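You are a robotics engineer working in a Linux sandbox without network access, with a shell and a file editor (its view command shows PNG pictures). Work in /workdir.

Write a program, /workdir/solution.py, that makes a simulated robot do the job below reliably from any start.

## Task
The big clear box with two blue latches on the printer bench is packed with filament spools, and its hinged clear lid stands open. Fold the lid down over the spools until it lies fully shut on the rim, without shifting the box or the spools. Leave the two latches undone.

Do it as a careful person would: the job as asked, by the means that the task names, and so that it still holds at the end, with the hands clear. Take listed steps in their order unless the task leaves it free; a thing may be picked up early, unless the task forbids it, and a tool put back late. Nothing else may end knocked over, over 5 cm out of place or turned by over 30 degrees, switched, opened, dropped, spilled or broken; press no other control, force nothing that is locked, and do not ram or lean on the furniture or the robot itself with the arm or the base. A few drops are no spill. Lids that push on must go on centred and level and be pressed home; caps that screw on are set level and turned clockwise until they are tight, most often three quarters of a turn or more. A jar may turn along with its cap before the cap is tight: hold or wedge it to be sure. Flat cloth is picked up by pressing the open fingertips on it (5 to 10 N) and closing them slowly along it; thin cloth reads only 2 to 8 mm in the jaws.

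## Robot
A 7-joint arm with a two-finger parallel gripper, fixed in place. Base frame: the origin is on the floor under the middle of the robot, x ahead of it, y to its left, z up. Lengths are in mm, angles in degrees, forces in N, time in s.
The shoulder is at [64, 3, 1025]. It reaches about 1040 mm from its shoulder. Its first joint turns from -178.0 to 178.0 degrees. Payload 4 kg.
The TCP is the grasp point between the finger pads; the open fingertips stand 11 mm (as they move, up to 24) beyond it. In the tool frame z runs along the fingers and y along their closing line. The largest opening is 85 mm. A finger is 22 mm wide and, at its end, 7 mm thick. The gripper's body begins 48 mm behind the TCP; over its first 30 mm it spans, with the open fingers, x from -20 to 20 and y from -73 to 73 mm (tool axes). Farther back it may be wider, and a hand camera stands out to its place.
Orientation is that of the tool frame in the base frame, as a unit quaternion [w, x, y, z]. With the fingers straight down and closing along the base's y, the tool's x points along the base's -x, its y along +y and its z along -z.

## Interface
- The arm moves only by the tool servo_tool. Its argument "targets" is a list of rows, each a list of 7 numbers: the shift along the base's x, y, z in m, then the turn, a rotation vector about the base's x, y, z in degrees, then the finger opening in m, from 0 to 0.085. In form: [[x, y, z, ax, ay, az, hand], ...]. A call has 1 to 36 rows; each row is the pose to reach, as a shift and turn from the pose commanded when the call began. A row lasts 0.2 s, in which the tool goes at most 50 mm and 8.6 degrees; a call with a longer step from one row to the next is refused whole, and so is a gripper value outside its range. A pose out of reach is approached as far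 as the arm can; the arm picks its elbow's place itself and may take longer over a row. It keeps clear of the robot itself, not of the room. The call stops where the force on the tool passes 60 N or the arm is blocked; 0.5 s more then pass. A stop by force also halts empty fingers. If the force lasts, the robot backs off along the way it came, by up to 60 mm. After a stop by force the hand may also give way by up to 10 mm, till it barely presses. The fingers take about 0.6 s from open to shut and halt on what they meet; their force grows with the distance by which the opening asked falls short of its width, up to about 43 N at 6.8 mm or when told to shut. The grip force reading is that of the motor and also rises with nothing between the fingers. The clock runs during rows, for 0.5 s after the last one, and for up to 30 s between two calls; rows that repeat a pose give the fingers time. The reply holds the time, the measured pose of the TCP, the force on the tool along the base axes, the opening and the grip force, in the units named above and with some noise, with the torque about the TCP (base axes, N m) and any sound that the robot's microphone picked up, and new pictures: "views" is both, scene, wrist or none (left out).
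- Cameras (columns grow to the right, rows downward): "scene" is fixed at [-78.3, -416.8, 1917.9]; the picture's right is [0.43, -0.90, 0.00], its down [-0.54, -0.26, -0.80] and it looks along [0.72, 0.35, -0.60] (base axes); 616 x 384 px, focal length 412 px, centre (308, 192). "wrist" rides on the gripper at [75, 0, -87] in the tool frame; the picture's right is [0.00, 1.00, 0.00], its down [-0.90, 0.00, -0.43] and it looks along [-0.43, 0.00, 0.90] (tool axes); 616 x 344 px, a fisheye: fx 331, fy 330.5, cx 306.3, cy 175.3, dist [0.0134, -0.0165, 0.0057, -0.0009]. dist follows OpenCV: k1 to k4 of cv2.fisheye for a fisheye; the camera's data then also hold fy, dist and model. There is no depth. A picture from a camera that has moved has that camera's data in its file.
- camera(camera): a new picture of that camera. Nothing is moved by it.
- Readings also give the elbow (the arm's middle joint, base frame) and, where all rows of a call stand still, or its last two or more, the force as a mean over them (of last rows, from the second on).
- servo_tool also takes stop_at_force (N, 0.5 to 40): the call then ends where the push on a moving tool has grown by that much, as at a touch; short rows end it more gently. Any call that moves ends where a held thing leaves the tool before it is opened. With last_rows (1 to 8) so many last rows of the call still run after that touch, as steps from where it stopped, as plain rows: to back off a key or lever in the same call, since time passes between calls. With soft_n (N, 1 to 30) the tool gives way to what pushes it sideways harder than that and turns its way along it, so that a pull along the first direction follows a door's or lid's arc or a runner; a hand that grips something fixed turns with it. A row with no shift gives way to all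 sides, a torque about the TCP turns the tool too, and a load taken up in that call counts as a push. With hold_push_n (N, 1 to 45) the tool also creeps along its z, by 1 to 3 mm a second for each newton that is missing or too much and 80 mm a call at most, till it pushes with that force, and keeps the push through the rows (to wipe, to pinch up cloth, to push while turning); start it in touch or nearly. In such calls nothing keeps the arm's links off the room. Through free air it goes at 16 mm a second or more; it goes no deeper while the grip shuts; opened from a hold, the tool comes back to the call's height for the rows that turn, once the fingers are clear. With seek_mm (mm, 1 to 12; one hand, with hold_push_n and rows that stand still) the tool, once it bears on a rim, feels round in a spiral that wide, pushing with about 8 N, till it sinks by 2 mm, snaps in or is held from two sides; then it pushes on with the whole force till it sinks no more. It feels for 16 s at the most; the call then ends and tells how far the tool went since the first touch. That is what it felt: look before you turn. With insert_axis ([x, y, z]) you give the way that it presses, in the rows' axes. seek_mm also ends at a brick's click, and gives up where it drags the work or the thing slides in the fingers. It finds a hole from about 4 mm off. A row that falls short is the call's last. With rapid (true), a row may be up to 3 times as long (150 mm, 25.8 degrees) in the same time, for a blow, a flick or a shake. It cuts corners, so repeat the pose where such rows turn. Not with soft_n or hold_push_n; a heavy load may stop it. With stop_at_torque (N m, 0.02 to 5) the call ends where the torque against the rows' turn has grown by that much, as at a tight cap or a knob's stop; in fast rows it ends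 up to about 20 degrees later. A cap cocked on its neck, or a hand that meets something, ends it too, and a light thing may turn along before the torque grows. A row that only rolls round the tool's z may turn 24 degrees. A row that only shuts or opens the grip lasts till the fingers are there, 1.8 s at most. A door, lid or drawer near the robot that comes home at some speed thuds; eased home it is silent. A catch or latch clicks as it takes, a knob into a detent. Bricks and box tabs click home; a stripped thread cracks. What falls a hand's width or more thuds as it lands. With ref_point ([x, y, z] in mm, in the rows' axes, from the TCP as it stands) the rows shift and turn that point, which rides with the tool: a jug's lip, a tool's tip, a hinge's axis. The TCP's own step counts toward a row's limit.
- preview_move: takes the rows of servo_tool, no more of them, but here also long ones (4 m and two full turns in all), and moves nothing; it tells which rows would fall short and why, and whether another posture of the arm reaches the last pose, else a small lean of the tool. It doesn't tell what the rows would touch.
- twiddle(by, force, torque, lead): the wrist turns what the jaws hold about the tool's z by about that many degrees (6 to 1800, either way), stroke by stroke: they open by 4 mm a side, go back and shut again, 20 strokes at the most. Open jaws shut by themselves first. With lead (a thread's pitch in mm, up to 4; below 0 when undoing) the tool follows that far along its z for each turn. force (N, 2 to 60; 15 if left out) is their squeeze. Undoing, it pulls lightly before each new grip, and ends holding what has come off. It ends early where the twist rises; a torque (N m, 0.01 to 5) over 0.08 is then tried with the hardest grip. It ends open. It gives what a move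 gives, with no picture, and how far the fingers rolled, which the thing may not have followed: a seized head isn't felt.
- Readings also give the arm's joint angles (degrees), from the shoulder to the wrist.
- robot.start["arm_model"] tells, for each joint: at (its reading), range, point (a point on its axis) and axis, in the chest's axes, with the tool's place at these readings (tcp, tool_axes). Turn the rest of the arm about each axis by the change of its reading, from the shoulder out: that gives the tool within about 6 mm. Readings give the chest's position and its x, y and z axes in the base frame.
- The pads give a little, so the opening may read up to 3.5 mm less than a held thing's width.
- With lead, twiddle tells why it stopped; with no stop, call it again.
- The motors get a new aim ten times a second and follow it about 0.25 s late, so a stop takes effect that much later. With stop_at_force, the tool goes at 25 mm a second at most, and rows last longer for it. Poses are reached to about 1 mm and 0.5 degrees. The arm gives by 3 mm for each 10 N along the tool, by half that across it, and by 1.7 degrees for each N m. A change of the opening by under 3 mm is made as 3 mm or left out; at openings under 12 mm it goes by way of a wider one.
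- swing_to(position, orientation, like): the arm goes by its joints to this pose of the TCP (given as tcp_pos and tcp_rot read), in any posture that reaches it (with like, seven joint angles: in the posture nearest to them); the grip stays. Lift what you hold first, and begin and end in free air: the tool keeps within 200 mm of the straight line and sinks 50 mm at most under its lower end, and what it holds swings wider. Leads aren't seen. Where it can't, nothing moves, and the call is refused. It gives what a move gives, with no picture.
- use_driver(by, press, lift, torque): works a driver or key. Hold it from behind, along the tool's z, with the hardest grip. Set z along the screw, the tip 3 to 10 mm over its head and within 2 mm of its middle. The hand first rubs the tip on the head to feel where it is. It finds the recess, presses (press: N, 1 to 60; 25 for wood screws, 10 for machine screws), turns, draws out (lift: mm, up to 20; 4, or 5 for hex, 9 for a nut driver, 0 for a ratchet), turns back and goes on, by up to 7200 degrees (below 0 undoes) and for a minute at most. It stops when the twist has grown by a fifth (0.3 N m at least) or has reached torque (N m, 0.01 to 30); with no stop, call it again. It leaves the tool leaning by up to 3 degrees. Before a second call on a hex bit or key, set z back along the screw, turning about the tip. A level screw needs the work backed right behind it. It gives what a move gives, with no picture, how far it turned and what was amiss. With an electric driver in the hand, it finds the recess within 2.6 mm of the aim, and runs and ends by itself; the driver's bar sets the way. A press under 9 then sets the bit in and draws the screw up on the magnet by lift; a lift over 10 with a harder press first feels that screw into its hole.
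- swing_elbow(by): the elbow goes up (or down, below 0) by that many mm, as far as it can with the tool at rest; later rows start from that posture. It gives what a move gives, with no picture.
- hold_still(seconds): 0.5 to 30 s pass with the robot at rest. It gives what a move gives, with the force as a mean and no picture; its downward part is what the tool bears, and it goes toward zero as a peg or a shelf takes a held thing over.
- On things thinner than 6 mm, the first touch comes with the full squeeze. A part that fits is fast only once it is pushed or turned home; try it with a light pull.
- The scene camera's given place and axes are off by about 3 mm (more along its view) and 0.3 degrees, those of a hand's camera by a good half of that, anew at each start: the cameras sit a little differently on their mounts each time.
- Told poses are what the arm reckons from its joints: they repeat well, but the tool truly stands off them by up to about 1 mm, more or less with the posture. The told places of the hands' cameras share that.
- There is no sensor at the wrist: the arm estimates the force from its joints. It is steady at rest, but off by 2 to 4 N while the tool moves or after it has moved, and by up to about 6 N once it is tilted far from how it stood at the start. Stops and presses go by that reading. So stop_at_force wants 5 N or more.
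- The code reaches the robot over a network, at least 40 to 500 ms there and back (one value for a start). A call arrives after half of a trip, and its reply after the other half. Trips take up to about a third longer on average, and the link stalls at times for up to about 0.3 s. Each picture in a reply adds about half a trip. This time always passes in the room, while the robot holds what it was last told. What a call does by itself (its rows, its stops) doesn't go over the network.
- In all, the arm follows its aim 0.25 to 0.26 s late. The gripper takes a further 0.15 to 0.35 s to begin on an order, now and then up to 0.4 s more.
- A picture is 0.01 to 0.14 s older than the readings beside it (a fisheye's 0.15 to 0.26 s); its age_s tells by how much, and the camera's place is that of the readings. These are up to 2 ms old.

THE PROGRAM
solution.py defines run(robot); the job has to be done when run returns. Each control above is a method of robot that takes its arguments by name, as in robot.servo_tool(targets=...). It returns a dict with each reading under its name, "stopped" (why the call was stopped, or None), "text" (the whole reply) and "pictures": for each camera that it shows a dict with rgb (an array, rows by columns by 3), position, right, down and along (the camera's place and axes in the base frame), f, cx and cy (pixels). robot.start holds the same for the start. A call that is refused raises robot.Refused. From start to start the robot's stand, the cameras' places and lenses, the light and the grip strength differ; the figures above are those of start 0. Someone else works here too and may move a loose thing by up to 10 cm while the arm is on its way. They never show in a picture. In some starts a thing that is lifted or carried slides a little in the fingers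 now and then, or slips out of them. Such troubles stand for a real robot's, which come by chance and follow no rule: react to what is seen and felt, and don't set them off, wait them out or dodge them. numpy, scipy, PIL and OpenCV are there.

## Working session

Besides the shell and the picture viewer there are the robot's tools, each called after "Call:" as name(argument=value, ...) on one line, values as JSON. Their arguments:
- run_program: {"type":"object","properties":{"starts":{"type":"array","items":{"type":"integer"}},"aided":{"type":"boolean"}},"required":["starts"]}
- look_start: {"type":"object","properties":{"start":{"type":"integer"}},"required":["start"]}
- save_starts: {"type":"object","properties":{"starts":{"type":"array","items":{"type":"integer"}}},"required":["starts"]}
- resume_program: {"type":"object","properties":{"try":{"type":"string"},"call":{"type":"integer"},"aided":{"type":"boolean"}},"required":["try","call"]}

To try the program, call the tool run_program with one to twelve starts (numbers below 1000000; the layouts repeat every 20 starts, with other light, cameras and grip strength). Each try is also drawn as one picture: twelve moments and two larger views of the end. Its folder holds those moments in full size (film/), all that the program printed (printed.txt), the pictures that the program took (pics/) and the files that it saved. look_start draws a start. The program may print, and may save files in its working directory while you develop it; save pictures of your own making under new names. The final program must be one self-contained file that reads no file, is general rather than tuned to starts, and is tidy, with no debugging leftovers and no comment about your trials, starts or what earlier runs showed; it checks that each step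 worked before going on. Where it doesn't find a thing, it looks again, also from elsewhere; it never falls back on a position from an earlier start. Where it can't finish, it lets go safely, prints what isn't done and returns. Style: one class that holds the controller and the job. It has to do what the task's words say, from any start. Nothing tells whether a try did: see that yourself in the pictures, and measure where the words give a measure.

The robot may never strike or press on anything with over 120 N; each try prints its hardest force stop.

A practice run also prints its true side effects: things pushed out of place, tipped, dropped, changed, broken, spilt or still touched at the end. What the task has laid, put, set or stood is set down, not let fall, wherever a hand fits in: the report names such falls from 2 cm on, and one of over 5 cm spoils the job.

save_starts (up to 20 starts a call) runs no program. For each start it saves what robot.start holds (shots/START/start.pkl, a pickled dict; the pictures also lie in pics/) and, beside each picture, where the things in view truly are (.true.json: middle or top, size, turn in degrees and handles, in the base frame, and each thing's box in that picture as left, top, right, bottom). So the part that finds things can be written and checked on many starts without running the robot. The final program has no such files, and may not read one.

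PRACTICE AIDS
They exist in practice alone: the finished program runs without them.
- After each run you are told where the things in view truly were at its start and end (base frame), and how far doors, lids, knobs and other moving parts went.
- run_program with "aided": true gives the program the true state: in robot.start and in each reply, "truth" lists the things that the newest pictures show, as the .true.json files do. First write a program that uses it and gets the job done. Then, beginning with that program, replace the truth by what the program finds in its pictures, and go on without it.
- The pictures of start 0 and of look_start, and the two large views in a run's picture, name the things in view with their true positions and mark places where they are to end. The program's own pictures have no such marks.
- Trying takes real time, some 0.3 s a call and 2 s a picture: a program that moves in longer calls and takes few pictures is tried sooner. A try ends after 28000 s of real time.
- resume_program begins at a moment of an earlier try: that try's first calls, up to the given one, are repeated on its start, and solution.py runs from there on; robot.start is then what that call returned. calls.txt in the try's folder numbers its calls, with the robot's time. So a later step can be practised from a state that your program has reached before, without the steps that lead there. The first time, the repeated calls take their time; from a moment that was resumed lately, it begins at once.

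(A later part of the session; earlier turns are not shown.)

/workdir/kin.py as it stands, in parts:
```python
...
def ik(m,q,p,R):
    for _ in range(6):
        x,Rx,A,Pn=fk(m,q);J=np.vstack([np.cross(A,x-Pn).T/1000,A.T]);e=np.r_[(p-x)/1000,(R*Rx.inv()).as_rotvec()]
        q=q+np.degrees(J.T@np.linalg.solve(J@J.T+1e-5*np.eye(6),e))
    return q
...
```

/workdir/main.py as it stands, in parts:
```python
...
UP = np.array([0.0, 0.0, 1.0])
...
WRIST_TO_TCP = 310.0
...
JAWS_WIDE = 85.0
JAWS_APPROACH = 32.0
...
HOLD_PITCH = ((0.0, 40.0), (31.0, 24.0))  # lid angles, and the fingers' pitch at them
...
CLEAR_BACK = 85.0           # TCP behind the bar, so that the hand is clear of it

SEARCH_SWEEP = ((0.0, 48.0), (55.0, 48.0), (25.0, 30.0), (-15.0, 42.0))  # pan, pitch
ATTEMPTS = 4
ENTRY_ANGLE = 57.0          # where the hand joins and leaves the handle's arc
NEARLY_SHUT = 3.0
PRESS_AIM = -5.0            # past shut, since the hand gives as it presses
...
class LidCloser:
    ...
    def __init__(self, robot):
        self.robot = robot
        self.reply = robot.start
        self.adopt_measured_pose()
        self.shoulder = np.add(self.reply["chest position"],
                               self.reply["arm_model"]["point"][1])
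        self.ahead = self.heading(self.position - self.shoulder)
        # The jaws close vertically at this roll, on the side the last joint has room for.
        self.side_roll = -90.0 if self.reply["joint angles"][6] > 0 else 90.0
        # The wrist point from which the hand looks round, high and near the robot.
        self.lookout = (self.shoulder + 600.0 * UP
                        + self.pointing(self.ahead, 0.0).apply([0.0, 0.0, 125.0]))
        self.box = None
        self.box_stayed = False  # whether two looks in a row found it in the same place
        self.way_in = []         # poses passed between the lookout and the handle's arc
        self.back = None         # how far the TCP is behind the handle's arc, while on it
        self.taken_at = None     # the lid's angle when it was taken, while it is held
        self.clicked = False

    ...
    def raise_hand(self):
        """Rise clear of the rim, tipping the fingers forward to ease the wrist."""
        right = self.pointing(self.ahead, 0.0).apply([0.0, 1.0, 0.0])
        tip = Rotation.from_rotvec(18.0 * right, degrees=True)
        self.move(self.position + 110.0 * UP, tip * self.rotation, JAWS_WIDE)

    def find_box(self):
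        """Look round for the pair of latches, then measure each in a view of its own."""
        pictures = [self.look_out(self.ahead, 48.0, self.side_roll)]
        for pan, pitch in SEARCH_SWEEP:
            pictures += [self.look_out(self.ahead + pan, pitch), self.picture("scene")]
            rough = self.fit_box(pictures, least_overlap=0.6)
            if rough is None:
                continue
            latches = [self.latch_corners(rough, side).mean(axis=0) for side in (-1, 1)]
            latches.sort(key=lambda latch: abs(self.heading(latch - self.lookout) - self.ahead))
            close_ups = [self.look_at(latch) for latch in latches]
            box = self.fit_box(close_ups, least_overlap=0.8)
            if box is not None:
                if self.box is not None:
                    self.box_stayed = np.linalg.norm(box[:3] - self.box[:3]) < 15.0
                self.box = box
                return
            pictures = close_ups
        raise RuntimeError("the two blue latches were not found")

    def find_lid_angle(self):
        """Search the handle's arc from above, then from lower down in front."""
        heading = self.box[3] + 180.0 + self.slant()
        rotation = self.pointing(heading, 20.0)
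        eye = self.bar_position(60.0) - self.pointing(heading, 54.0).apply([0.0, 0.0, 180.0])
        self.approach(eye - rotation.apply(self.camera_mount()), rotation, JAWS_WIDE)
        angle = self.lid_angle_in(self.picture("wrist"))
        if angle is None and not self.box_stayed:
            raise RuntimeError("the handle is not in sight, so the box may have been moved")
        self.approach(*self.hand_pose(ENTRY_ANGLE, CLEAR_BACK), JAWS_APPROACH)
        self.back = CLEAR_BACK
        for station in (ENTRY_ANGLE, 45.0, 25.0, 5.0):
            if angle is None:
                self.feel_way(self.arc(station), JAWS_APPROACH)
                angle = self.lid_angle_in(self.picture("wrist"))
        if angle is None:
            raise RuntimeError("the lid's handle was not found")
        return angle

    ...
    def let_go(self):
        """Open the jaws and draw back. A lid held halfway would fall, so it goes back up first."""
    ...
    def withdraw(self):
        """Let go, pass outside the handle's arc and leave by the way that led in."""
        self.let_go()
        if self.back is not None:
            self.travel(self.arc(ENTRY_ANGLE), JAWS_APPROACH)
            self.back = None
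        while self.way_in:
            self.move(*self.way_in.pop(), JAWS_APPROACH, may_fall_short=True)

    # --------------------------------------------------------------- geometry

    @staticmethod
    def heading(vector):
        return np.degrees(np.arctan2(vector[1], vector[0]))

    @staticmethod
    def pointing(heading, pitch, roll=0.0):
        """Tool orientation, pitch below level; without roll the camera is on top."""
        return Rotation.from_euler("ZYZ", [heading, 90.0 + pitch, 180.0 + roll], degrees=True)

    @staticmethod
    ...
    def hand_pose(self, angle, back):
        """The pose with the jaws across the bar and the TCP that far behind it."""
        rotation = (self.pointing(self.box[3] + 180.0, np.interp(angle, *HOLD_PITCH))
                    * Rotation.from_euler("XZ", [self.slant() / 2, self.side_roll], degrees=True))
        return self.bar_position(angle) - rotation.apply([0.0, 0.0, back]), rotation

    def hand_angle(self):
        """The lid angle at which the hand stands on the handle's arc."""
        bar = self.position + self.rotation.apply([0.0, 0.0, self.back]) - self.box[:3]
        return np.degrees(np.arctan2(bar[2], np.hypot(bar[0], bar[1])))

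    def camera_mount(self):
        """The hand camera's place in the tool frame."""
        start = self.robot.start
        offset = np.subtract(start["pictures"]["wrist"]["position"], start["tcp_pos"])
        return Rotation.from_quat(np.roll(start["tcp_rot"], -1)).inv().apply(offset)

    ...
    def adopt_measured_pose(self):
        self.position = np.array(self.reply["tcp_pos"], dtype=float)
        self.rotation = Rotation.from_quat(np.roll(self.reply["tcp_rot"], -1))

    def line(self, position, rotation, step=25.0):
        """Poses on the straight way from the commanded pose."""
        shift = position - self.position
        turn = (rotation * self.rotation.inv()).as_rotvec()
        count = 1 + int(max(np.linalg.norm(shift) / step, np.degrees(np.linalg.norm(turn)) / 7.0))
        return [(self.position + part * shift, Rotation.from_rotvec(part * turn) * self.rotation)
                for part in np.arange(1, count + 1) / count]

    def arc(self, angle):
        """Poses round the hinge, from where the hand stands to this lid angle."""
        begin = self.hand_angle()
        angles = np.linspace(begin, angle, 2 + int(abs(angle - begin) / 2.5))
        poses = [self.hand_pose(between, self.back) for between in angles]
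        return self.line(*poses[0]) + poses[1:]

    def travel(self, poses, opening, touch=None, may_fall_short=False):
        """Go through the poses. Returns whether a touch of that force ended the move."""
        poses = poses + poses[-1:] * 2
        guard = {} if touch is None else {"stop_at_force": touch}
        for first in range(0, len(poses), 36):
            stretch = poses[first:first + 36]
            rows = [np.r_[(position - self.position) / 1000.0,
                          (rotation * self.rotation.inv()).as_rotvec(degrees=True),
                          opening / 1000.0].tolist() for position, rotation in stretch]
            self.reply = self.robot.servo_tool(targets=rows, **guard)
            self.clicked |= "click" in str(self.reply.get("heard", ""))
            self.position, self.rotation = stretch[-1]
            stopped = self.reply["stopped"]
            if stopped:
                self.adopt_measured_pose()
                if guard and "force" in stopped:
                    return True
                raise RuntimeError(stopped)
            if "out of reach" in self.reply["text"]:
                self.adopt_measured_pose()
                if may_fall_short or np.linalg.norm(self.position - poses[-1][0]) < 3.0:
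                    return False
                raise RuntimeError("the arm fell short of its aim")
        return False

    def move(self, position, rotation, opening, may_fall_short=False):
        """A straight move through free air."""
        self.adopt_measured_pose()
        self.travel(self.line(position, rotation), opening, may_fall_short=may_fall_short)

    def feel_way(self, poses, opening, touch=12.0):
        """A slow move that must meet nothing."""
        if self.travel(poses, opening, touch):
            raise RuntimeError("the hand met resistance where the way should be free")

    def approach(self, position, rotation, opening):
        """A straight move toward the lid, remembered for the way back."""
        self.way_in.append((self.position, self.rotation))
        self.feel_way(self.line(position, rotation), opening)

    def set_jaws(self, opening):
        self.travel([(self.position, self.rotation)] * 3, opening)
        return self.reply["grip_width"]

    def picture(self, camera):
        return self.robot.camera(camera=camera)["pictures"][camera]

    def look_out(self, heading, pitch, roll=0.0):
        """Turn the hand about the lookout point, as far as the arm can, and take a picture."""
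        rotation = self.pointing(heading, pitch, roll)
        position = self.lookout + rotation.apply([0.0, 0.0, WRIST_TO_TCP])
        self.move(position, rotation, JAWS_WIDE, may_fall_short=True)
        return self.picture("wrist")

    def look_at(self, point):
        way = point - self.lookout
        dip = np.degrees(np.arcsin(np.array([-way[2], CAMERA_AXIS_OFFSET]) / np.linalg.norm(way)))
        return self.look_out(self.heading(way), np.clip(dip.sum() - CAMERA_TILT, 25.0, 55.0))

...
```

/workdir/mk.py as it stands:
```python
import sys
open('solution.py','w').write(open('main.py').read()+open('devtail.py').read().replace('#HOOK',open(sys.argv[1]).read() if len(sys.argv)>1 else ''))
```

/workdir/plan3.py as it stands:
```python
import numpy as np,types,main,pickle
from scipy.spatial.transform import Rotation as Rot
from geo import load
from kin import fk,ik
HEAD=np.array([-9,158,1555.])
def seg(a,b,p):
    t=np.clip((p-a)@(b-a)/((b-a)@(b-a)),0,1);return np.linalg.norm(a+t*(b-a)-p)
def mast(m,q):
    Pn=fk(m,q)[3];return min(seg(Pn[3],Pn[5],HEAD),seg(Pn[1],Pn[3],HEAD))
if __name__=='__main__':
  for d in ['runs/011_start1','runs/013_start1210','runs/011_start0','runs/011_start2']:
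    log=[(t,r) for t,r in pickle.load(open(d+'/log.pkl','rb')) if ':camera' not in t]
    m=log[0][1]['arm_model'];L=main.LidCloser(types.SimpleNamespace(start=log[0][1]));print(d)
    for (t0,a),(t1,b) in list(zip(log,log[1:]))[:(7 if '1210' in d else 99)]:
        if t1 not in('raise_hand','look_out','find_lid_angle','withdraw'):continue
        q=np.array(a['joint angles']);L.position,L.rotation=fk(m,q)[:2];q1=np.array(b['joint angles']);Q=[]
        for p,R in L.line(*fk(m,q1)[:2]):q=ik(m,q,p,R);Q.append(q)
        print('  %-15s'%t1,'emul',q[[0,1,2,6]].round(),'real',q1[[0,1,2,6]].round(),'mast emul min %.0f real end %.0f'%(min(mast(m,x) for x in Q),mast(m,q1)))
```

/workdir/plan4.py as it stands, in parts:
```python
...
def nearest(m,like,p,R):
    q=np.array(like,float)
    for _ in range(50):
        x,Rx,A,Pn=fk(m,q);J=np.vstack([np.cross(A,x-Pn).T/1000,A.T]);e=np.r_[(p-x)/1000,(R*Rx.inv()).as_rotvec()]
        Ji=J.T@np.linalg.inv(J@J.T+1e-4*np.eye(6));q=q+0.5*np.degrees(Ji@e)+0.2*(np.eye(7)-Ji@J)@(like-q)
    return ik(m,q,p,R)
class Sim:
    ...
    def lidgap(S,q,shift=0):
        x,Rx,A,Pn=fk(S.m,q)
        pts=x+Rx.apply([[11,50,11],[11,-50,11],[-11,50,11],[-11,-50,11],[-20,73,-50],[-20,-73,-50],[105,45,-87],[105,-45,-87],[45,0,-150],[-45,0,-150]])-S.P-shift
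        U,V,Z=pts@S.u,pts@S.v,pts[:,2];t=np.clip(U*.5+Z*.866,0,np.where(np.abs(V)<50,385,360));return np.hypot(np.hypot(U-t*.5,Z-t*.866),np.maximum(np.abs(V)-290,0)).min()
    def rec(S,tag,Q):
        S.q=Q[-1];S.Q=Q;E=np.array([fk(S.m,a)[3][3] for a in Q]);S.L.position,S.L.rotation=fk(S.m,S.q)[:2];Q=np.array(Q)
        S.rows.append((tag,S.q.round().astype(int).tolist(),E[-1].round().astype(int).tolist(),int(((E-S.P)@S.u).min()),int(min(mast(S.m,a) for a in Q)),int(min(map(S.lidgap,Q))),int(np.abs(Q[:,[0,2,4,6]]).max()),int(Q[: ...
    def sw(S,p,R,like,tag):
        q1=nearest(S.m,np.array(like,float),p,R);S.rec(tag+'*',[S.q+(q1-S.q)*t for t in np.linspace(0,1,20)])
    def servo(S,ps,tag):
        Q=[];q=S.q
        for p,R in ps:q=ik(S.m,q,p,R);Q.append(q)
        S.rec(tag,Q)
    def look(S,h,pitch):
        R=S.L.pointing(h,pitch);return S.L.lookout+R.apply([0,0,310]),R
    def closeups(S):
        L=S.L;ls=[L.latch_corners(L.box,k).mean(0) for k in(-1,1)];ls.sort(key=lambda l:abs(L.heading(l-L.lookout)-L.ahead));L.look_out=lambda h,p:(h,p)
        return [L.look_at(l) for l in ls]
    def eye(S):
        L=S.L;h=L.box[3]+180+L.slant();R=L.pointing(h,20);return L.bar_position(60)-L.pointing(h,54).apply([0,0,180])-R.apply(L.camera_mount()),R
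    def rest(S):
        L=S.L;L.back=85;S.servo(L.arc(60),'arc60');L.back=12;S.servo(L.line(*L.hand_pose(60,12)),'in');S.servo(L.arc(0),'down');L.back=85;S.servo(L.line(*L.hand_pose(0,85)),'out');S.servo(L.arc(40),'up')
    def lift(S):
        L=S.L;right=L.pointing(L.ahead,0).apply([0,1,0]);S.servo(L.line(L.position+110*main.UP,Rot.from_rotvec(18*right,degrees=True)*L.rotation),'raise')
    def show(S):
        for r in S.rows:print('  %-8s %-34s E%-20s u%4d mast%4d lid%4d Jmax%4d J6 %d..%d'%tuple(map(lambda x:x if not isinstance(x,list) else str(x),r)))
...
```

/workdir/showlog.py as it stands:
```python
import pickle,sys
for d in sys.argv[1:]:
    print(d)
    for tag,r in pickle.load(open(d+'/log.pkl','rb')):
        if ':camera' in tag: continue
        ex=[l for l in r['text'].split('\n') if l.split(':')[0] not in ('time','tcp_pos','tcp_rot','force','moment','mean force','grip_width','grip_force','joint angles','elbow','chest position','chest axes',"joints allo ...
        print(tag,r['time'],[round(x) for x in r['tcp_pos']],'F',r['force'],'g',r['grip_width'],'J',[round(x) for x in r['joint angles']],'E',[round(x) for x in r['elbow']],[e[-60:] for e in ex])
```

```bash
cd /workdir && cat > plan5.py <<'EOF'
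from plan4 import *
for s in range(3):
    S=Sim(s);L=S.L;S.lift();like=[L.ahead+25,-17,10,68,0,88,0]
    S.sw(*S.look(L.ahead,48),like,'look0')
    for pan,pitch in ((55,48),(25,30),(-15,42),(0,48)):S.sw(*S.look(L.ahead+pan,pitch),like,'sweep')
    cs=S.closeups()
    for c in cs:S.sw(*S.look(*c),like,'close')
    S.servo(L.line(*S.eye()),'eye');Qin=S.Q;qe=S.q
    S.sw(*S.look(L.ahead,48),like,'direct');Qd=S.Q
    S.q=qe;S.sw(*S.look(*cs[1]),like,'retrace');Qr=S.Q
    S.rec('reset',[qe]);S.servo(L.line(*L.hand_pose(57,85)),'entry');L.back=85;S.servo(L.arc(60),'arc60');q60=S.q
    S.sw(*S.look(L.ahead,48),like,'home60');S.rec('reset',[q60])
    S.servo(L.arc(0),'down85');S.servo(L.arc(20),'up20');S.sw(*S.look(L.ahead,48),like,'home20')
    print(s);S.show()
    for name,Q in(('in',Qin),('direct',Qd),('retrace',Qr)):
        print('   ',name,[[int(min(S.lidgap(q,r*(np.cos(a)*S.u+np.sin(a)*S.v)) for q in Q)) for a in np.radians([-90,-45,0,45,90])] for r in (50,100)])
EOF
python3 plan5.py
```

```text
0
  raise    [121, -41, 38, 84, 49, 118, 118]   E[205, -229, 1347]    u 570 mast 321 lid 263 Jmax 126 J6 115..117
  look0*   [21, -17, 8, 68, 9, 87, -7]        E[-49, -49, 1428]     u 613 mast 196 lid 228 Jmax 120 J6 86..117
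  sweep*   [44, -18, 17, 68, -15, 92, 25]     E[-30, -95, 1425]     u 847 mast 196 lid 228 Jmax  44 J6 86..92
  sweep*   [33, -17, 12, 68, -5, 69, 8]       E[-41, -71, 1427]     u 847 mast 208 lid 183 Jmax  44 J6 69..92
  sweep*   [15, -16, 5, 68, 18, 83, -17]      E[-52, -36, 1429]     u 859 mast 189 lid 176 Jmax  32 J6 69..82
  sweep*   [21, -17, 8, 68, 9, 87, -7]        E[-49, -49, 1428]     u 867 mast 189 lid 198 Jmax  21 J6 82..86
  close*   [16, -16, 6, 68, 15, 95, -17]      E[-52, -38, 1429]     u 867 mast 190 lid 228 Jmax  21 J6 86..95
  close*   [0, -16, -2, 68, 46, 93, -44]      E[-57, -5, 1429]      u 869 mast 172 lid 239 Jmax  46 J6 92..95
  eye      [19, 0, 53, 59, -22, 54, 20]       E[69, -5, 1445]       u 748 mast 177 lid  58 Jmax  52 J6 52..88
  direct*  [21, -17, 8, 68, 9, 87, -7]        E[-49, -49, 1428]     u 748 mast 196 lid  54 Jmax  52 J6 53..86
  retrace* [0, -16, -2, 68, 46, 93, -44]      E[-57, -5, 1429]      u 748 mast 172 lid  58 Jmax  52 J6 53..92
  reset    [19, 0, 53, 59, -22, 54, 20]       E[69, -5, 1445]       u 748 mast 211 lid  58 Jmax  52 J6 53..53
  entry    [15, -3, 54, 62, -31, 62, -55]     E[43, -13, 1445]      u 750 mast 209 lid  60 Jmax  55 J6 54..62
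  arc60    [14, 1, 58, 57, -37, 66, -54]      E[75, -5, 1445]       u 743 mast 209 lid  82 Jmax  58 J6 62..65
  home60*  [21, -17, 8, 68, 9, 87, -7]        E[-49, -49, 1428]     u 743 mast 196 lid  70 Jmax  58 J6 65..86
  reset    [14, 1, 58, 57, -37, 66, -54]      E[75, -5, 1445]       u 743 mast 213 lid  82 Jmax  58 J6 65..65
  down85   [10, -36, 47, 125, -8, 28, -46]    E[-179, -52, 1367]    u 743 mast 210 lid  82 Jmax  58 J6 28..65
  up20     [7, -32, 39, 106, -10, 42, -53]    E[-157, -33, 1384]    u 974 mast 289 lid 240 Jmax  52 J6 28..42
  home20*  [21, -17, 8, 68, 9, 87, -7]        E[-49, -49, 1428]     u 867 mast 196 lid 195 Jmax  52 J6 42..86
    in [[58, 31, 27, 26, 38], [62, 23, 18, 18, 38]]
    direct [[55, 22, 9, 19, 36], [59, 10, 1, 1, 36]]
    retrace [[58, 29, 17, 9, 38], [60, 1, 0, 2, 38]]
1
  raise    [-13, 7, -33, 67, 5, 89, 162]      E[108, -18, 1442]     u 424 mast 239 lid 121 Jmax 161 J6 88..92
  look0*   [33, -18, 9, 68, 9, 87, -6]        E[-42, -74, 1426]     u 478 mast 179 lid 121 Jmax 161 J6 87..88
  sweep*   [57, -19, 17, 69, -15, 93, 25]     E[-11, -119, 1422]    u 490 mast 198 lid 131 Jmax  57 J6 87..92
  sweep*   [45, -18, 13, 68, -5, 70, 9]       E[-28, -97, 1425]     u 490 mast 209 lid 192 Jmax  57 J6 70..92
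  sweep*   [27, -17, 6, 68, 17, 83, -15]      E[-48, -61, 1427]     u 519 mast 192 lid  72 Jmax  45 J6 70..82
  sweep*   [33, -18, 9, 68, 9, 87, -6]        E[-42, -74, 1426]     u 545 mast 192 lid  72 Jmax  33 J6 82..87
  close*   [34, -18, 9, 68, 8, 94, -6]        E[-42, -74, 1426]     u 544 mast 198 lid 131 Jmax  33 J6 87..94
  close*   [43, -18, 13, 68, -2, 73, 7]       E[-31, -93, 1425]     u 523 mast 198 lid 148 Jmax  43 J6 73..94
  eye      [19, -3, -13, 62, 45, 66, -41]     E[36, -14, 1445]      u 531 mast 172 lid  52 Jmax  44 J6 62..70
  direct*  [33, -18, 9, 68, 9, 87, -6]        E[-42, -74, 1426]     u 532 mast 175 lid  45 Jmax  44 J6 66..87
  retrace* [43, -18, 13, 68, -2, 73, 7]       E[-31, -93, 1425]     u 523 mast 175 lid  52 Jmax  44 J6 66..73
  reset    [19, -3, -13, 62, 45, 66, -41]     E[36, -14, 1445]      u 532 mast 181 lid  52 Jmax  44 J6 66..66
  entry    [32, 6, -23, 55, 68, 93, 24]       E[99, 17, 1443]       u 509 mast 181 lid  56 Jmax  67 J6 68..92
  arc60    [30, 7, -22, 52, 67, 92, 27]       E[105, 19, 1443]      u 507 mast 185 lid  79 Jmax  67 J6 91..92
  home60*  [33, -18, 9, 68, 9, 87, -6]        E[-42, -74, 1426]     u 507 mast 169 lid  64 Jmax  66 J6 87..91
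  reset    [30, 7, -22, 52, 67, 92, 27]       E[105, 19, 1443]      u 507 mast 191 lid  79 Jmax  66 J6 91..91
  down85   [47, 12, -33, 102, 63, 94, -38]    E[121, 56, 1437]      u 507 mast 164 lid  79 Jmax  70 J6 91..101
  up20     [45, 7, -32, 86, 66, 101, -17]     E[99, 30, 1443]       u 519 mast 175 lid 238 Jmax  66 J6 94..101
  home20*  [33, -18, 9, 68, 9, 87, -6]        E[-42, -74, 1426]     u 518 mast 162 lid 131 Jmax  66 J6 87..101
    in [[28, 20, 29, 37, 52], [28, 11, 23, 34, 52]]
    direct [[21, 17, 7, 17, 45], [21, 2, 1, 2, 45]]
    retrace [[27, 10, 29, 35, 52], [27, 4, 8, 21, 52]]
2
  raise    [0, 6, 17, 68, -3, 89, -165]       E[103, -5, 1443]      u 704 mast 227 lid 339 Jmax 164 J6 88..91
  look0*   [6, -17, 9, 68, 9, 87, -6]         E[-62, -19, 1427]     u 748 mast 193 lid 329 Jmax 164 J6 87..88
  sweep*   [30, -19, 18, 68, -15, 93, 26]     E[-56, -73, 1423]     u 875 mast 193 lid 310 Jmax  29 J6 87..92
  sweep*   [18, -18, 14, 68, -5, 70, 9]       E[-61, -45, 1425]     u 892 mast 209 lid 254 Jmax  29 J6 69..92
  sweep*   [0, -17, 7, 68, 17, 83, -15]       E[-62, -6, 1428]      u 865 mast 185 lid 254 Jmax  17 J6 69..82
  sweep*   [6, -17, 9, 68, 9, 87, -6]         E[-62, -19, 1427]     u 865 mast 185 lid 363 Jmax  16 J6 82..87
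  close*   [12, -18, 11, 68, 2, 76, 2]        E[-62, -31, 1426]     u 875 mast 193 lid 298 Jmax  11 J6 76..87
  close*   [35, -20, 19, 68, -19, 96, 32]     E[-52, -86, 1421]     u 883 mast 200 lid 286 Jmax  35 J6 76..95
  eye      [33, 4, 23, 56, -26, 55, 22]       E[89, 12, 1444]       u 746 mast 207 lid  58 Jmax  35 J6 54..92
  direct*  [6, -17, 9, 68, 9, 87, -6]         E[-62, -19, 1427]     u 746 mast 193 lid  54 Jmax  32 J6 54..87
  retrace* [35, -20, 19, 68, -19, 96, 32]     E[-52, -86, 1421]     u 746 mast 207 lid  58 Jmax  35 J6 54..95
  reset    [33, 4, 23, 56, -26, 55, 22]       E[89, 12, 1444]       u 746 mast 207 lid  58 Jmax  32 J6 54..54
  entry    [30, 1, 29, 59, -38, 64, -52]      E[75, 1, 1445]        u 747 mast 207 lid  60 Jmax  51 J6 55..64
  arc60    [29, 4, 30, 53, -39, 66, -54]      E[94, 12, 1444]       u 743 mast 208 lid  82 Jmax  53 J6 64..66
  home60*  [6, -17, 9, 68, 9, 87, -6]         E[-62, -19, 1427]     u 743 mast 193 lid  82 Jmax  53 J6 66..87
  reset    [29, 4, 30, 53, -39, 66, -54]      E[94, 12, 1444]       u 743 mast 210 lid  82 Jmax  53 J6 66..66
  down85   [37, -23, 44, 124, -44, 37, -10]   E[-62, -100, 1415]    u 743 mast 208 lid  82 Jmax  53 J6 36..66
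  up20     [29, -21, 33, 105, -38, 49, -28]   E[-66, -78, 1419]     u 919 mast 272 lid 240 Jmax  44 J6 36..48
  home20*  [6, -17, 9, 68, 9, 87, -6]         E[-62, -19, 1427]     u 875 mast 193 lid 240 Jmax  37 J6 48..87
    in [[58, 31, 27, 23, 38], [63, 19, 7, 11, 38]]
    direct [[58, 31, 17, 22, 38], [63, 20, 8, 10, 38]]
    retrace [[58, 31, 25, 22, 38], [63, 23, 8, 12, 38]]
```

```bash
cd /workdir && cp main.py main_v3.py && python3 - <<'EOF'
s=open('main.py').read()
def rep(a,b):
    global s
    assert s.count(a)==1,(s.count(a),a)
    s=s.replace(a,b)
def cut(a,b,new):
    global s
    i=s.index(a);j=s.index(b,i);s=s[:i]+new+s[j:]
rep('''ENTRY_ANGLE = 57.0          # where the hand joins and leaves the handle's arc
''','''ENTRY_ANGLE = 57.0          # where the hand joins the handle's arc
PARKING_ANGLE = 20.0        # how high it rises on that arc to be clear
''')
rep('''SEARCH_SWEEP =''','''# Joint angles for looking round, the first counted from the working direction.
# They keep the elbow up and a little to the right, away from the robot's mast.
LOOKOUT_POSTURE = np.array([25.0, -17.0, 10.0, 68.0, 0.0, 88.0, 0.0])
SEARCH_SWEEP =''')
cut("        # The jaws close vertically at this roll","        # The wrist point from which","")
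rep('''        self.way_in = []         # poses passed between the lookout and the handle's arc
''','''        self.departure = None    # the pose from which the hand set out toward the lid
''')
rep('''        pictures = [self.look_out(self.ahead, 48.0, self.side_roll)]
''','''        pictures = []
''')
rep('''        self.approach(eye - rotation.apply(self.camera_mount()), rotation, JAWS_WIDE)
''','''        self.departure = self.position, self.rotation
        self.feel_way(self.line(eye - rotation.apply(self.camera_mount()), rotation), JAWS_WIDE)
''')
rep('''        self.approach(*self.hand_pose(ENTRY_ANGLE, CLEAR_BACK), JAWS_APPROACH)
''','''        self.feel_way(self.line(*self.hand_pose(ENTRY_ANGLE, CLEAR_BACK)), JAWS_APPROACH)
''')
cut('''        """Let go, pass outside''',"    # --------------------------------------------------------------- geometry",
'''        """Let go and get clear: outside the handle's arc, or back the way the hand came."""
        self.let_go()
        if self.back is not None:
            self.travel(self.arc(max(self.hand_angle(), PARKING_ANGLE)), JAWS_WIDE)
        elif self.departure is not None:
            self.travel(self.line(*self.departure), JAWS_WIDE)
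        self.back = self.departure = None

''')
rep('''        """The pose with the jaws across the bar and the TCP that far behind it."""
        rotation = (self.pointing(self.box[3] + 180.0, np.interp(angle, *HOLD_PITCH))
                    * Rotation.from_euler("XZ", [self.slant() / 2, self.side_roll], degrees=True))
''','''        """The pose with the jaws across the bar and the TCP that far behind it."""
        slant = self.slant()
        roll = -np.copysign(90.0, slant)  # the side that the last joint has room for
        rotation = (self.pointing(self.box[3] + 180.0, np.interp(angle, *HOLD_PITCH))
                    * Rotation.from_euler("XZ", [slant / 2, roll], degrees=True))
''')
rep('''    def pointing(heading, pitch, roll=0.0):
        """Tool orientation, pitch below level; without roll the camera is on top."""
        return Rotation.from_euler("ZYZ", [heading, 90.0 + pitch, 180.0 + roll], degrees=True)
''','''    def pointing(heading, pitch):
        """Tool orientation with the camera on top; the pitch is counted down from level."""
        return Rotation.from_euler("ZYZ", [heading, 90.0 + pitch, 180.0], degrees=True)
''')
rep("def travel(self, poses, opening, touch=None, may_fall_short=False):","def travel(self, poses, opening, touch=None):")
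rep("if may_fall_short or np.linalg.norm","if np.linalg.norm")
cut("    def move(self","    def feel_way","")
cut("    def approach(self","    def set_jaws","")
rep("        self.move(self.position + 110.0 * UP, tip * self.rotation, JAWS_WIDE)","        self.travel(self.line(self.position + 110.0 * UP, tip * self.rotation), JAWS_WIDE)")
cut("    def look_out(","    def look_at(",'''    def look_out(self, heading, pitch):
        """Swing to the lookout point, by the joints so that the elbow cannot drift, and look."""
        rotation = self.pointing(heading, pitch)
        self.reply = self.robot.swing_to(
            position=(self.lookout + rotation.apply([0.0, 0.0, WRIST_TO_TCP])).tolist(),
            orientation=np.roll(rotation.as_quat(), 1).tolist(),
            like=(LOOKOUT_POSTURE + np.r_[self.ahead, np.zeros(6)]).tolist())
        self.adopt_measured_pose()
        if self.reply["stopped"]:
            raise RuntimeError(self.reply["stopped"])
        return self.picture("wrist")

''')
open('main.py','w').write(s)
EOF
awk 'length>100{print FILENAME": "FNR": "length}' main.py; grep -n "self.move\|side_roll\|way_in" main.py; python3 mk.py; python3 -m py_compile solution.py
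```

```text
(no output)
```

Call:
run_program(starts=[1210,0,2])

```text
start 1210: the program ran to its end; ended at 77 s after 22 calls; force stops 0; side effects: none; picture: runs/014_start1210/film.png
truly, at the start (base frame, mm): clear dry box lid middle [667.0, -9.0, 1279.0], turned to 60.0 degrees (shut 0.0, open 88.0); clear dry box right latch middle [322.0, 67.0, 1087.0], turned to 100.0 degrees (shut 0.0, open 100.0); clear dry box middle [605.0, 53.0, 990.0], turned -135.0 degrees; filament spool middle [555.0, -25.0, 968.0], turned 179.0 degrees; filament spool middle [633.0, 53.0, 968.0], turned 179.0 degrees; clear dry box left latch middle [590.0, 336.0, 1087.0], turned to 100.0 degrees (shut 0.0, open 100.0); filament spool middle [477.0, -103.0, 968.0], turned 179.0 degrees; filament spool middle [714.0, 134.0, 968.0], turned 179.0 degrees; filament spool middle [767.0, 187.0, 968.0], turned 179.0 degrees; tied cable coil middle [813.0, -162.0, 1208.0], turned -135.0 degrees
truly, at the end (base frame, mm): clear dry box lid middle [604.0, 54.0, 1124.0], turned to -0.0 degrees (shut 0.0, open 88.0); clear dry box right latch middle [322.0, 67.0, 1087.0], turned to 100.0 degrees (shut 0.0, open 100.0); clear dry box left latch middle [590.0, 336.0, 1087.0], turned to 100.0 degrees (shut 0.0, open 100.0); clear dry box middle [605.0, 53.0, 990.0], turned -135.0 degrees; filament spool middle [633.0, 53.0, 968.0], turned -171.0 degrees; filament spool middle [555.0, -25.0, 968.0], turned -171.0 degrees
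truly, parts that move: clear dry box lid turns from 0 (shut) to 88 (open) degrees: 60 at the start, -0 to 60.2 on the way, -0 at the end; clear dry box right latch turns from 0 (shut) to 100 (open) degrees: 100 at the start, 100 to 100 on the way, 100 at the end; clear dry box left latch turns from 0 (shut) to 100 (open) degrees: 100 at the start, 100 to 100 on the way, 100 at the end
box ([730.4, -70.7, 1124.2, 134.8], [0.95, 0.91, 0.64])
box ([728.5, -72.8, 1125.6, 134.8], [0.94, 0.95, 0.92])
handle [ 0.98 60.23]
handle [0.89 0.  ]
Done: the lid lies shut and the hand is clear.
press_home heard: click

start 0: the program ran to its end; ended at 78 s after 22 calls; force stops 0; side effects: none; picture: runs/014_start0/film.png
truly, at the start (base frame, mm): clear dry box lid middle [728.0, -235.0, 1279.0], turned to 60.0 degrees (shut 0.0, open 88.0); clear dry box left latch middle [430.0, -45.0, 1087.0], turned to 100.0 degrees (shut 0.0, open 100.0); filament spool middle [660.0, -25.0, 968.0], turned -136.0 degrees; filament spool middle [660.0, -100.0, 968.0], turned -136.0 degrees; clear dry box middle [640.0, -235.0, 990.0], turned -90.0 degrees; filament spool middle [660.0, -215.0, 968.0], turned -136.0 degrees; clear dry box right latch middle [430.0, -425.0, 1087.0], turned to 100.0 degrees (shut 0.0, open 100.0)
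truly, at the end (base frame, mm): clear dry box lid middle [639.0, -235.0, 1124.0], turned to -0.0 degrees (shut 0.0, open 88.0); clear dry box left latch middle [430.0, -45.0, 1087.0], turned to 100.0 degrees (shut 0.0, open 100.0); clear dry box right latch middle [430.0, -425.0, 1087.0], turned to 100.0 degrees (shut 0.0, open 100.0); clear dry box middle [640.0, -235.0, 990.0], turned -90.0 degrees; filament spool middle [660.0, -215.0, 969.0], turned -176.0 degrees; filament spool middle [660.0, -325.0, 969.0], turned -177.0 degrees; filament spool middle [660.0, -100.0, 969.0], turned -176.0 degrees
truly, parts that move: clear dry box lid turns from 0 (shut) to 88 (open) degrees: 60 at the start, -0 to 60.5 on the way, -0 at the end; clear dry box left latch turns from 0 (shut) to 100 (open) degrees: 100 at the start, 100 to 100 on the way, 100 at the end; clear dry box right latch turns from 0 (shut) to 100 (open) degrees: 100 at the start, 100 to 100 on the way, 100 at the end
box ([821.6, -233.5, 1129.5, 180.0], [0.95, 0.9, 0.93, 0.84])
box ([821.7, -235.6, 1127.5, 180.1], [0.97, 0.93, 0.92])
handle [ 1.  59.7]
handle [ 0.94 -0.62]
Done: the lid lies shut and the hand is clear.
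press_home heard: click

start 2: the program ran to its end; ended at 79 s after 25 calls; force stops 0; side effects: none; picture: runs/014_start2/film.png
truly, at the start (base frame, mm): clear dry box lid middle [716.0, 313.0, 1279.0], turned to 60.0 degrees (shut 0.0, open 88.0); clear dry box right latch middle [640.0, -32.0, 1087.0], turned to 100.0 degrees (shut 0.0, open 100.0); clear dry box left latch middle [371.0, 237.0, 1087.0], turned to 100.0 degrees (shut 0.0, open 100.0); filament spool middle [732.0, 202.0, 968.0], turned -91.0 degrees; clear dry box middle [654.0, 251.0, 990.0], turned -45.0 degrees; filament spool middle [810.0, 124.0, 968.0], turned -91.0 degrees; filament spool middle [654.0, 279.0, 968.0], turned -91.0 degrees
truly, at the end (base frame, mm): clear dry box lid middle [654.0, 251.0, 1124.0], turned to -0.0 degrees (shut 0.0, open 88.0); clear dry box left latch middle [371.0, 237.0, 1087.0], turned to 100.0 degrees (shut 0.0, open 100.0); clear dry box right latch middle [640.0, -32.0, 1087.0], turned to 100.0 degrees (shut 0.0, open 100.0); clear dry box middle [654.0, 251.0, 990.0], turned -45.0 degrees; filament spool middle [654.0, 279.0, 968.0], turned -81.0 degrees; filament spool middle [732.0, 202.0, 968.0], turned -81.0 degrees; filament spool middle [573.0, 361.0, 968.0], turned -81.0 degrees
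truly, parts that move: clear dry box lid turns from 0 (shut) to 88 (open) degrees: 60 at the start, -0 to 60.2 on the way, -0 at the end; clear dry box right latch turns from 0 (shut) to 100 (open) degrees: 100 at the start, 100 to 100 on the way, 100 at the end; clear dry box left latch turns from 0 (shut) to 100 (open) degrees: 100 at the start, 100 to 100 on the way, 100 at the end
box None
box ([779.3, 381.5, 1125.4, -134.8], [0.94, 0.86, 0.97, 0.96, 0.92, 0.87])
box ([778.1, 381.8, 1127.0, -134.8], [0.93, 0.98, 0.92])
handle [ 0.98 59.85]
handle [ 0.95 -0.08]
Done: the lid lies shut and the hand is clear.
press_home heard: click
```

```bash
cd /workdir && python3 showlog.py runs/014_start* | cut -c1-190
```

```text
runs/014_start0
start 0.0 [373, 18, 1129] F [0.0, 0.0, 0.0] g 85.1 J [128, -49, 54, 93, 42, 115, 114] E [260, -243, 1304] []
raise_hand 2.1 [373, 18, 1240] F [0.2, 0.4, 0.4] g 85.1 J [104, -32, 43, 84, 39, 106, 132] E [121, -214, 1382] []
look_out:swing_to 10.0 [396, 19, 1394] F [0.2, -0.2, 0.0] g 85.1 J [20, -17, 7, 68, 9, 87, -7] E [-50, -46, 1428] []
look_out:swing_to 12.6 [363, -28, 1371] F [0.9, -0.6, 0.7] g 85.1 J [12, -16, 4, 68, 13, 95, -15] E [-53, -30, 1429] []
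look_out:swing_to 15.5 [317, -214, 1451] F [1.6, -1.0, 0.3] g 85.1 J [-12, -16, -7, 67, 41, 90, -40] E [-55, 19, 1429] []
find_lid_angle 28.1 [583, -224, 1502] F [0.3, -0.3, 0.0] g 85.1 J [-2, 1, 32, 58, -23, 54, 20] E [74, -7, 1445] []
find_lid_angle 32.6 [538, -225, 1480] F [-0.3, -1.3, 0.8] g 31.7 J [-7, -1, 36, 60, -35, 64, -53] E [55, -6, 1446] []
take_handle 34.8 [553, -225, 1490] F [0.6, -1.3, 0.1] g 31.7 J [-7, 2, 37, 56, -37, 66, -54] E [75, -9, 1445] []
take_handle 39.1 [619, -234, 1460] F [0.4, -1.7, 0.2] g 31.7 J [-8, 8, 36, 56, -41, 60, -53] E [124, -16, 1440] []
set_jaws 42.3 [620, -234, 1459] F [0.9, -0.7, -1.6] g 9.6 J [-8, 9, 36, 55, -41, 61, -53] E [125, -16, 1440] []
set_jaws 45.2 [618, -235, 1460] F [0.9, -0.3, 1.0] g 14.1 J [-8, 8, 36, 56, -41, 60, -53] E [124, -16, 1440] []
lower_lid 61.6 [432, -235, 1153] F [-0.9, -1.9, -3.3] g 14.4 J [11, -21, 54, 125, -46, 25, -10] E [-79, -35, 1420] []
press_home 66.9 [433, -235, 1126] F [1.8, -0.3, 2.0] g 14.4 J [21, -23, 62, 129, -51, 18, -3] E [-85, -65, 1415] ['heard: click', "ose now lies on the row's line, as far along as the tool go
set_jaws 69.2 [432, -234, 1125] F [-0.9, -1.5, -0.7] g 32.3 J [20, -22, 61, 129, -50, 19, -4] E [-82, -59, 1417] []
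let_go 72.0 [369, -226, 1162] F [1.5, -1.0, -0.6] g 32.3 J [-4, -27, 45, 127, -38, 33, -15] E [-129, 7, 1401] []
confirm_shut 74.1 [368, -225, 1171] F [0.6, -1.4, 0.2] g 85.1 J [-7, -27, 43, 125, -36, 35, -18] E [-125, 15, 1403] []
withdraw 78.0 [389, -225, 1296] F [0.2, -1.5, 0.4] g 85.1 J [-14, -24, 33, 105, -33, 49, -33] E [-104, 35, 1411] []
runs/014_start1210
start 0.0 [484, 108, 1130] F [0.0, 0.0, 0.0] g 85.2 J [-7, 20, -32, 70, 11, 93, 156] E [199, -23, 1421] []
raise_hand 2.1 [484, 109, 1240] F [-1.3, -0.1, 0.3] g 85.2 J [-13, 8, -33, 67, 6, 89, 162] E [109, -18, 1442] []
look_out:swing_to 11.6 [380, 81, 1394] F [-1.5, -0.7, 1.0] g 85.2 J [30, -17, 7, 68, 7, 87, -5] E [-44, -67, 1427] []
look_out:swing_to 14.2 [351, 76, 1370] F [-0.8, -0.2, 0.9] g 85.2 J [32, -18, 8, 69, 7, 94, -5] E [-44, -73, 1426] []
look_out:swing_to 16.9 [388, 182, 1455] F [-2.3, 0.0, 1.5] g 85.2 J [34, -18, 9, 68, -8, 73, 11] E [-41, -75, 1426] []
find_lid_angle 26.7 [546, 72, 1500] F [-2.6, -0.5, 0.4] g 85.2 J [10, -3, -21, 62, 43, 66, -40] E [35, -10, 1445] []
find_lid_angle 31.2 [513, 110, 1477] F [-0.6, -0.8, 1.1] g 32.4 J [25, 7, -31, 55, 70, 94, 23] E [105, 14, 1443] []
take_handle 33.5 [526, 97, 1488] F [-0.9, -0.3, 0.4] g 32.4 J [24, 8, -30, 52, 69, 93, 26] E [110, 15, 1442] []
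take_handle 37.8 [586, 66, 1460] F [-2.2, -0.7, 0.7] g 32.4 J [15, 9, -27, 56, 64, 81, 26] E [120, 10, 1441] []
set_jaws 41.0 [587, 66, 1459] F [-2.7, -2.8, 0.5] g 10.0 J [15, 9, -27, 56, 64, 81, 26] E [120, 10, 1441] []
set_jaws 43.8 [586, 66, 1460] F [-2.5, -1.5, 0.4] g 14.0 J [15, 9, -27, 56, 64, 82, 26] E [121, 10, 1441] []
lower_lid 60.5 [452, 200, 1151] F [-0.7, -0.7, -1.3] g 14.4 J [33, 13, -39, 105, 68, 87, -37] E [141, 44, 1435] []
press_home 65.2 [452, 200, 1129] F [-0.6, 0.8, 2.6] g 14.4 J [33, 15, -39, 108, 70, 86, -41] E [151, 52, 1432] ['heard: click', "ose now lies on the row's line, as far along as the tool got"
set_jaws 67.5 [452, 201, 1129] F [-1.3, 0.4, 0.3] g 32.4 J [33, 15, -39, 108, 69, 86, -41] E [151, 52, 1433] []
let_go 70.4 [395, 229, 1164] F [-0.6, 0.0, 0.2] g 32.4 J [41, 14, -42, 102, 64, 96, -40] E [137, 58, 1435] []
confirm_shut 72.5 [394, 230, 1167] F [-1.5, -0.4, 0.2] g 84.8 J [41, 13, -42, 102, 64, 96, -39] E [135, 56, 1435] []
withdraw 76.5 [408, 216, 1293] F [-1.5, -0.1, 0.4] g 84.8 J [39, 8, -40, 86, 68, 104, -18] E [109, 31, 1442] []
runs/014_start2
start 0.0 [489, -100, 1129] F [0.0, 0.0, 0.0] g 85.3 J [-2, 17, 17, 71, -5, 92, -162] E [188, -10, 1426] []
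raise_hand 2.0 [488, -99, 1239] F [0.4, -1.0, -1.3] g 85.3 J [1, 5, 17, 68, -3, 88, -165] E [102, -5, 1443] []
look_out:swing_to 10.8 [384, -76, 1394] F [0.2, -2.6, -0.3] g 85.3 J [6, -17, 9, 68, 8, 87, -6] E [-61, -17, 1427] []
look_out:swing_to 13.6 [334, 108, 1395] F [-0.4, -2.2, -2.5] g 85.3 J [32, -20, 18, 68, -13, 93, 25] E [-55, -78, 1422] []
look_out:swing_to 16.3 [429, -28, 1437] F [-1.0, -4.2, -1.0] g 85.3 J [11, -18, 11, 68, 2, 76, 2] E [-62, -30, 1427] []
look_out:swing_to 18.7 [302, 140, 1397] F [-1.2, -2.7, -2.6] g 85.3 J [38, -20, 20, 68, -18, 95, 31] E [-49, -94, 1420] []
find_lid_angle 33.1 [602, 221, 1501] F [-0.8, -3.9, -2.3] g 85.3 J [34, 4, 24, 55, -25, 55, 21] E [90, 13, 1444] []
find_lid_angle 37.2 [571, 188, 1480] F [0.3, -2.8, -2.3] g 31.9 J [30, 2, 29, 58, -38, 65, -52] E [76, 2, 1445] []
take_handle 39.2 [583, 199, 1489] F [-0.6, -3.8, -2.4] g 31.9 J [29, 4, 29, 53, -38, 66, -54] E [95, 12, 1444] []
take_handle 43.2 [635, 239, 1460] F [-1.5, -3.9, -2.1] g 31.9 J [32, 11, 32, 52, -42, 61, -53] E [135, 40, 1437] []
set_jaws 45.4 [635, 239, 1459] F [-1.4, -3.2, -1.5] g 9.9 J [32, 11, 32, 52, -42, 62, -54] E [135, 40, 1437] []
set_jaws 47.2 [635, 239, 1460] F [-0.3, -3.5, -1.5] g 14.5 J [32, 11, 32, 52, -41, 61, -53] E [134, 39, 1437] []
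lower_lid 63.5 [503, 106, 1152] F [0.0, -3.3, -3.0] g 14.5 J [43, -12, 48, 123, -62, 33, 4] E [3, -63, 1437] []
press_home 68.7 [504, 107, 1126] F [-0.1, -1.9, 0.0] g 14.8 J [45, -10, 52, 127, -72, 33, 16] E [19, -53, 1440] ['heard: click', "ose now lies on the row's line, as far along as the tool got
set_jaws 70.7 [503, 106, 1126] F [-0.8, -2.7, -2.2] g 31.6 J [45, -10, 52, 126, -70, 34, 13] E [18, -53, 1440] []
let_go 73.3 [452, 68, 1162] F [0.2, -2.7, -2.5] g 31.6 J [32, -21, 42, 125, -50, 38, -4] E [-58, -83, 1420] []
confirm_shut 75.2 [451, 68, 1170] F [-0.1, -2.5, -2.1] g 85.3 J [30, -20, 40, 123, -47, 40, -8] E [-61, -78, 1420] []
withdraw 78.6 [465, 82, 1295] F [-0.8, -4.5, -2.5] g 84.7 J [24, -20, 30, 104, -40, 52, -26] E [-64, -61, 1422] []
```

```bash
cd /workdir && cat > solution.py <<'EOF'
def run(robot):
    def show(tag, r):
        print(tag, [(t["centre"], t.get("yaw"), t.get("tilt")) for t in r["truth"] if "spool" in t["name"]][:3])
    show("start", robot.start)
    for s in (0.5, 10, 30, 30):
        robot.hold_still(seconds=s)
        r = robot.camera(camera="scene")
        show(r["time"], r)
EOF
cat > plan6.py <<'EOF'
from plan4 import *
import plan4
def seeded(m,like,p,R):
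    q=np.array(like,float)
    for _ in range(3):q=ik(m,q,p,R)
    return q
for s in range(3):
    S=Sim(s);L=S.L;like=np.array([L.ahead+25,-17,10,68,0,88,0])
    for c in [(L.ahead,48)]+S.closeups():print(s,np.round(c),seeded(S.m,like,*S.look(*c)).round(),nearest(S.m,like,*S.look(*c)).round())
plan4.nearest=seeded
for s in range(3):
    S=Sim(s);L=S.L;S.lift();like=[L.ahead+25,-17,10,68,0,88,0]
    S.sw(*S.look(L.ahead,48),like,'look0')
    for c in sorted(S.closeups()):S.sw(*S.look(*c),like,'close')
    S.servo(L.line(*S.eye()),'eye');Q=S.Q;S.servo(L.line(*L.hand_pose(57,85)),'entry');S.rest();print(s);S.show()
    print([[int(min(S.lidgap(q,r*(np.cos(a)*S.u+np.sin(a)*S.v)) for q in Q)) for a in np.radians([-90,-45,0,45,90])] for r in (50,100)])
EOF
python3 plan6.py
```

```text
0 [ 3. 48.] [ 21. -17.   8.  68.   9.  87.  -7.] [ 21. -17.   8.  68.   9.  87.  -7.]
0 [-13.  55.] [ 16. -16.   6.  68.  14.  95. -17.] [ 16. -16.   6.  68.  15.  95. -17.]
0 [-61.  34.] [ -1. -16.  -2.  68.  46.  93. -44.] [ -0. -16.  -2.  68.  46.  93. -44.]
1 [15. 48.] [ 34. -18.   9.  68.   9.  87.  -6.] [ 33. -18.   9.  68.   9.  87.  -6.]
1 [15. 55.] [ 34. -18.   9.  68.   8.  94.  -6.] [ 34. -18.   9.  68.   8.  94.  -6.]
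1 [37. 33.] [ 43. -18.  13.  68.  -3.  73.   7.] [ 43. -18.  13.  68.  -2.  73.   7.]
2 [-12.  48.] [  6. -17.   9.  68.   9.  87.  -6.] [  6. -17.   9.  68.   9.  87.  -6.]
2 [ 0. 37.] [ 12. -18.  11.  68.   2.  76.   2.] [ 12. -18.  11.  68.   2.  76.   2.]
2 [55. 48.] [ 32. -20.  18.  68. -21.  96.  33.] [ 35. -20.  19.  68. -19.  96.  32.]
0
  raise    [121, -41, 38, 84, 49, 118, 118]   E[205, -229, 1347]    u 570 mast 321 lid 263 Jmax 126 J6 115..117
  look0*   [21, -17, 8, 68, 9, 87, -7]        E[-49, -48, 1428]     u 613 mast 196 lid 228 Jmax 120 J6 86..117
  close*   [-1, -16, -2, 68, 46, 93, -44]     E[-57, -4, 1429]      u 867 mast 171 lid 222 Jmax  46 J6 86..92
  close*   [16, -16, 6, 68, 14, 95, -17]      E[-52, -38, 1429]     u 870 mast 171 lid 239 Jmax  46 J6 92..95
  eye      [16, 0, 49, 59, -22, 54, 20]       E[69, -5, 1445]       u 748 mast 195 lid  58 Jmax  49 J6 53..92
  entry    [12, -3, 52, 62, -31, 62, -55]     E[44, -11, 1445]      u 750 mast 208 lid  60 Jmax  54 J6 54..62
  arc60    [11, 1, 55, 57, -37, 66, -54]      E[74, -6, 1445]       u 743 mast 208 lid  82 Jmax  54 J6 62..65
  in       [6, 10, 56, 57, -48, 63, -50]      E[136, 0, 1439]       u 681 mast 220 lid  40 Jmax  56 J6 62..64
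  down     [25, -28, 60, 128, -23, 16, -30]   E[-110, -88, 1399]    u 681 mast 209 lid  22 Jmax  60 J6 15..62
  out      [5, -33, 46, 125, -19, 30, -34]    E[-164, -27, 1380]    u 947 mast 298 lid 296 Jmax  54 J6 20..29
  up       [2, -19, 37, 86, -23, 51, -51]     E[-71, -11, 1424]     u 888 mast 222 lid 144 Jmax  50 J6 29..51
[[58, 31, 25, 19, 38], [62, 17, 4, 9, 38]]
1
  raise    [-13, 7, -33, 67, 5, 89, 162]      E[108, -18, 1442]     u 424 mast 239 lid 121 Jmax 161 J6 88..92
  look0*   [34, -18, 9, 68, 9, 87, -6]        E[-42, -74, 1426]     u 478 mast 179 lid 121 Jmax 161 J6 87..88
  close*   [34, -18, 9, 68, 8, 94, -6]        E[-42, -75, 1426]     u 544 mast 198 lid 131 Jmax  33 J6 87..94
  close*   [43, -18, 13, 68, -3, 73, 7]       E[-31, -93, 1425]     u 524 mast 199 lid 148 Jmax  43 J6 73..94
  eye      [19, -3, -13, 62, 45, 66, -41]     E[36, -14, 1445]      u 531 mast 172 lid  52 Jmax  44 J6 62..70
  entry    [31, 6, -23, 55, 68, 93, 24]       E[100, 17, 1443]      u 509 mast 181 lid  56 Jmax  67 J6 68..92
  arc60    [30, 7, -22, 52, 67, 92, 27]       E[105, 19, 1443]      u 507 mast 185 lid  79 Jmax  67 J6 91..92
  in       [21, 8, -18, 56, 61, 80, 27]       E[115, 16, 1442]      u 497 mast 199 lid  39 Jmax  64 J6 80..87
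  down     [40, 13, -30, 108, 67, 83, -39]    E[134, 54, 1436]      u 497 mast 189 lid  20 Jmax  67 J6 80..88
  out      [47, 12, -33, 102, 63, 94, -38]    E[121, 56, 1437]      u 514 mast 199 lid 295 Jmax  65 J6 86..94
  up       [40, 5, -28, 71, 71, 99, 5]        E[89, 16, 1444]       u 516 mast 165 lid 141 Jmax  70 J6 94..101
[[28, 20, 29, 37, 52], [28, 11, 23, 34, 52]]
2
  raise    [0, 6, 17, 68, -3, 89, -165]       E[103, -5, 1443]      u 704 mast 227 lid 339 Jmax 164 J6 88..91
  look0*   [6, -17, 9, 68, 9, 87, -6]         E[-62, -19, 1427]     u 748 mast 193 lid 329 Jmax 164 J6 87..88
  close*   [12, -18, 11, 68, 2, 76, 2]        E[-62, -31, 1426]     u 875 mast 193 lid 298 Jmax  11 J6 76..87
  close*   [32, -20, 18, 68, -21, 96, 33]     E[-54, -79, 1422]     u 883 mast 200 lid 286 Jmax  33 J6 76..96
  eye      [30, 4, 20, 55, -25, 54, 21]       E[90, 10, 1444]       u 747 mast 207 lid  58 Jmax  32 J6 54..93
  entry    [27, 1, 26, 59, -38, 64, -52]      E[75, 1, 1445]        u 748 mast 209 lid  60 Jmax  52 J6 55..64
  arc60    [27, 4, 27, 53, -38, 66, -54]      E[94, 10, 1444]       u 744 mast 209 lid  82 Jmax  54 J6 64..66
  in       [28, 11, 26, 52, -40, 60, -54]     E[135, 33, 1437]      u 699 mast 214 lid  40 Jmax  54 J6 60..63
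  down     [33, -8, 42, 126, -70, 37, 13]     E[16, -37, 1442]      u 699 mast 209 lid  22 Jmax  70 J6 36..60
  out      [26, -19, 38, 124, -52, 42, -3]    E[-57, -64, 1424]     u 860 mast 239 lid 296 Jmax  63 J6 37..41
  up       [20, -11, 23, 84, -41, 57, -38]    E[-13, -33, 1438]     u 851 mast 222 lid 144 Jmax  51 J6 41..57
[[58, 31, 27, 23, 38], [63, 19, 7, 11, 38]]
```

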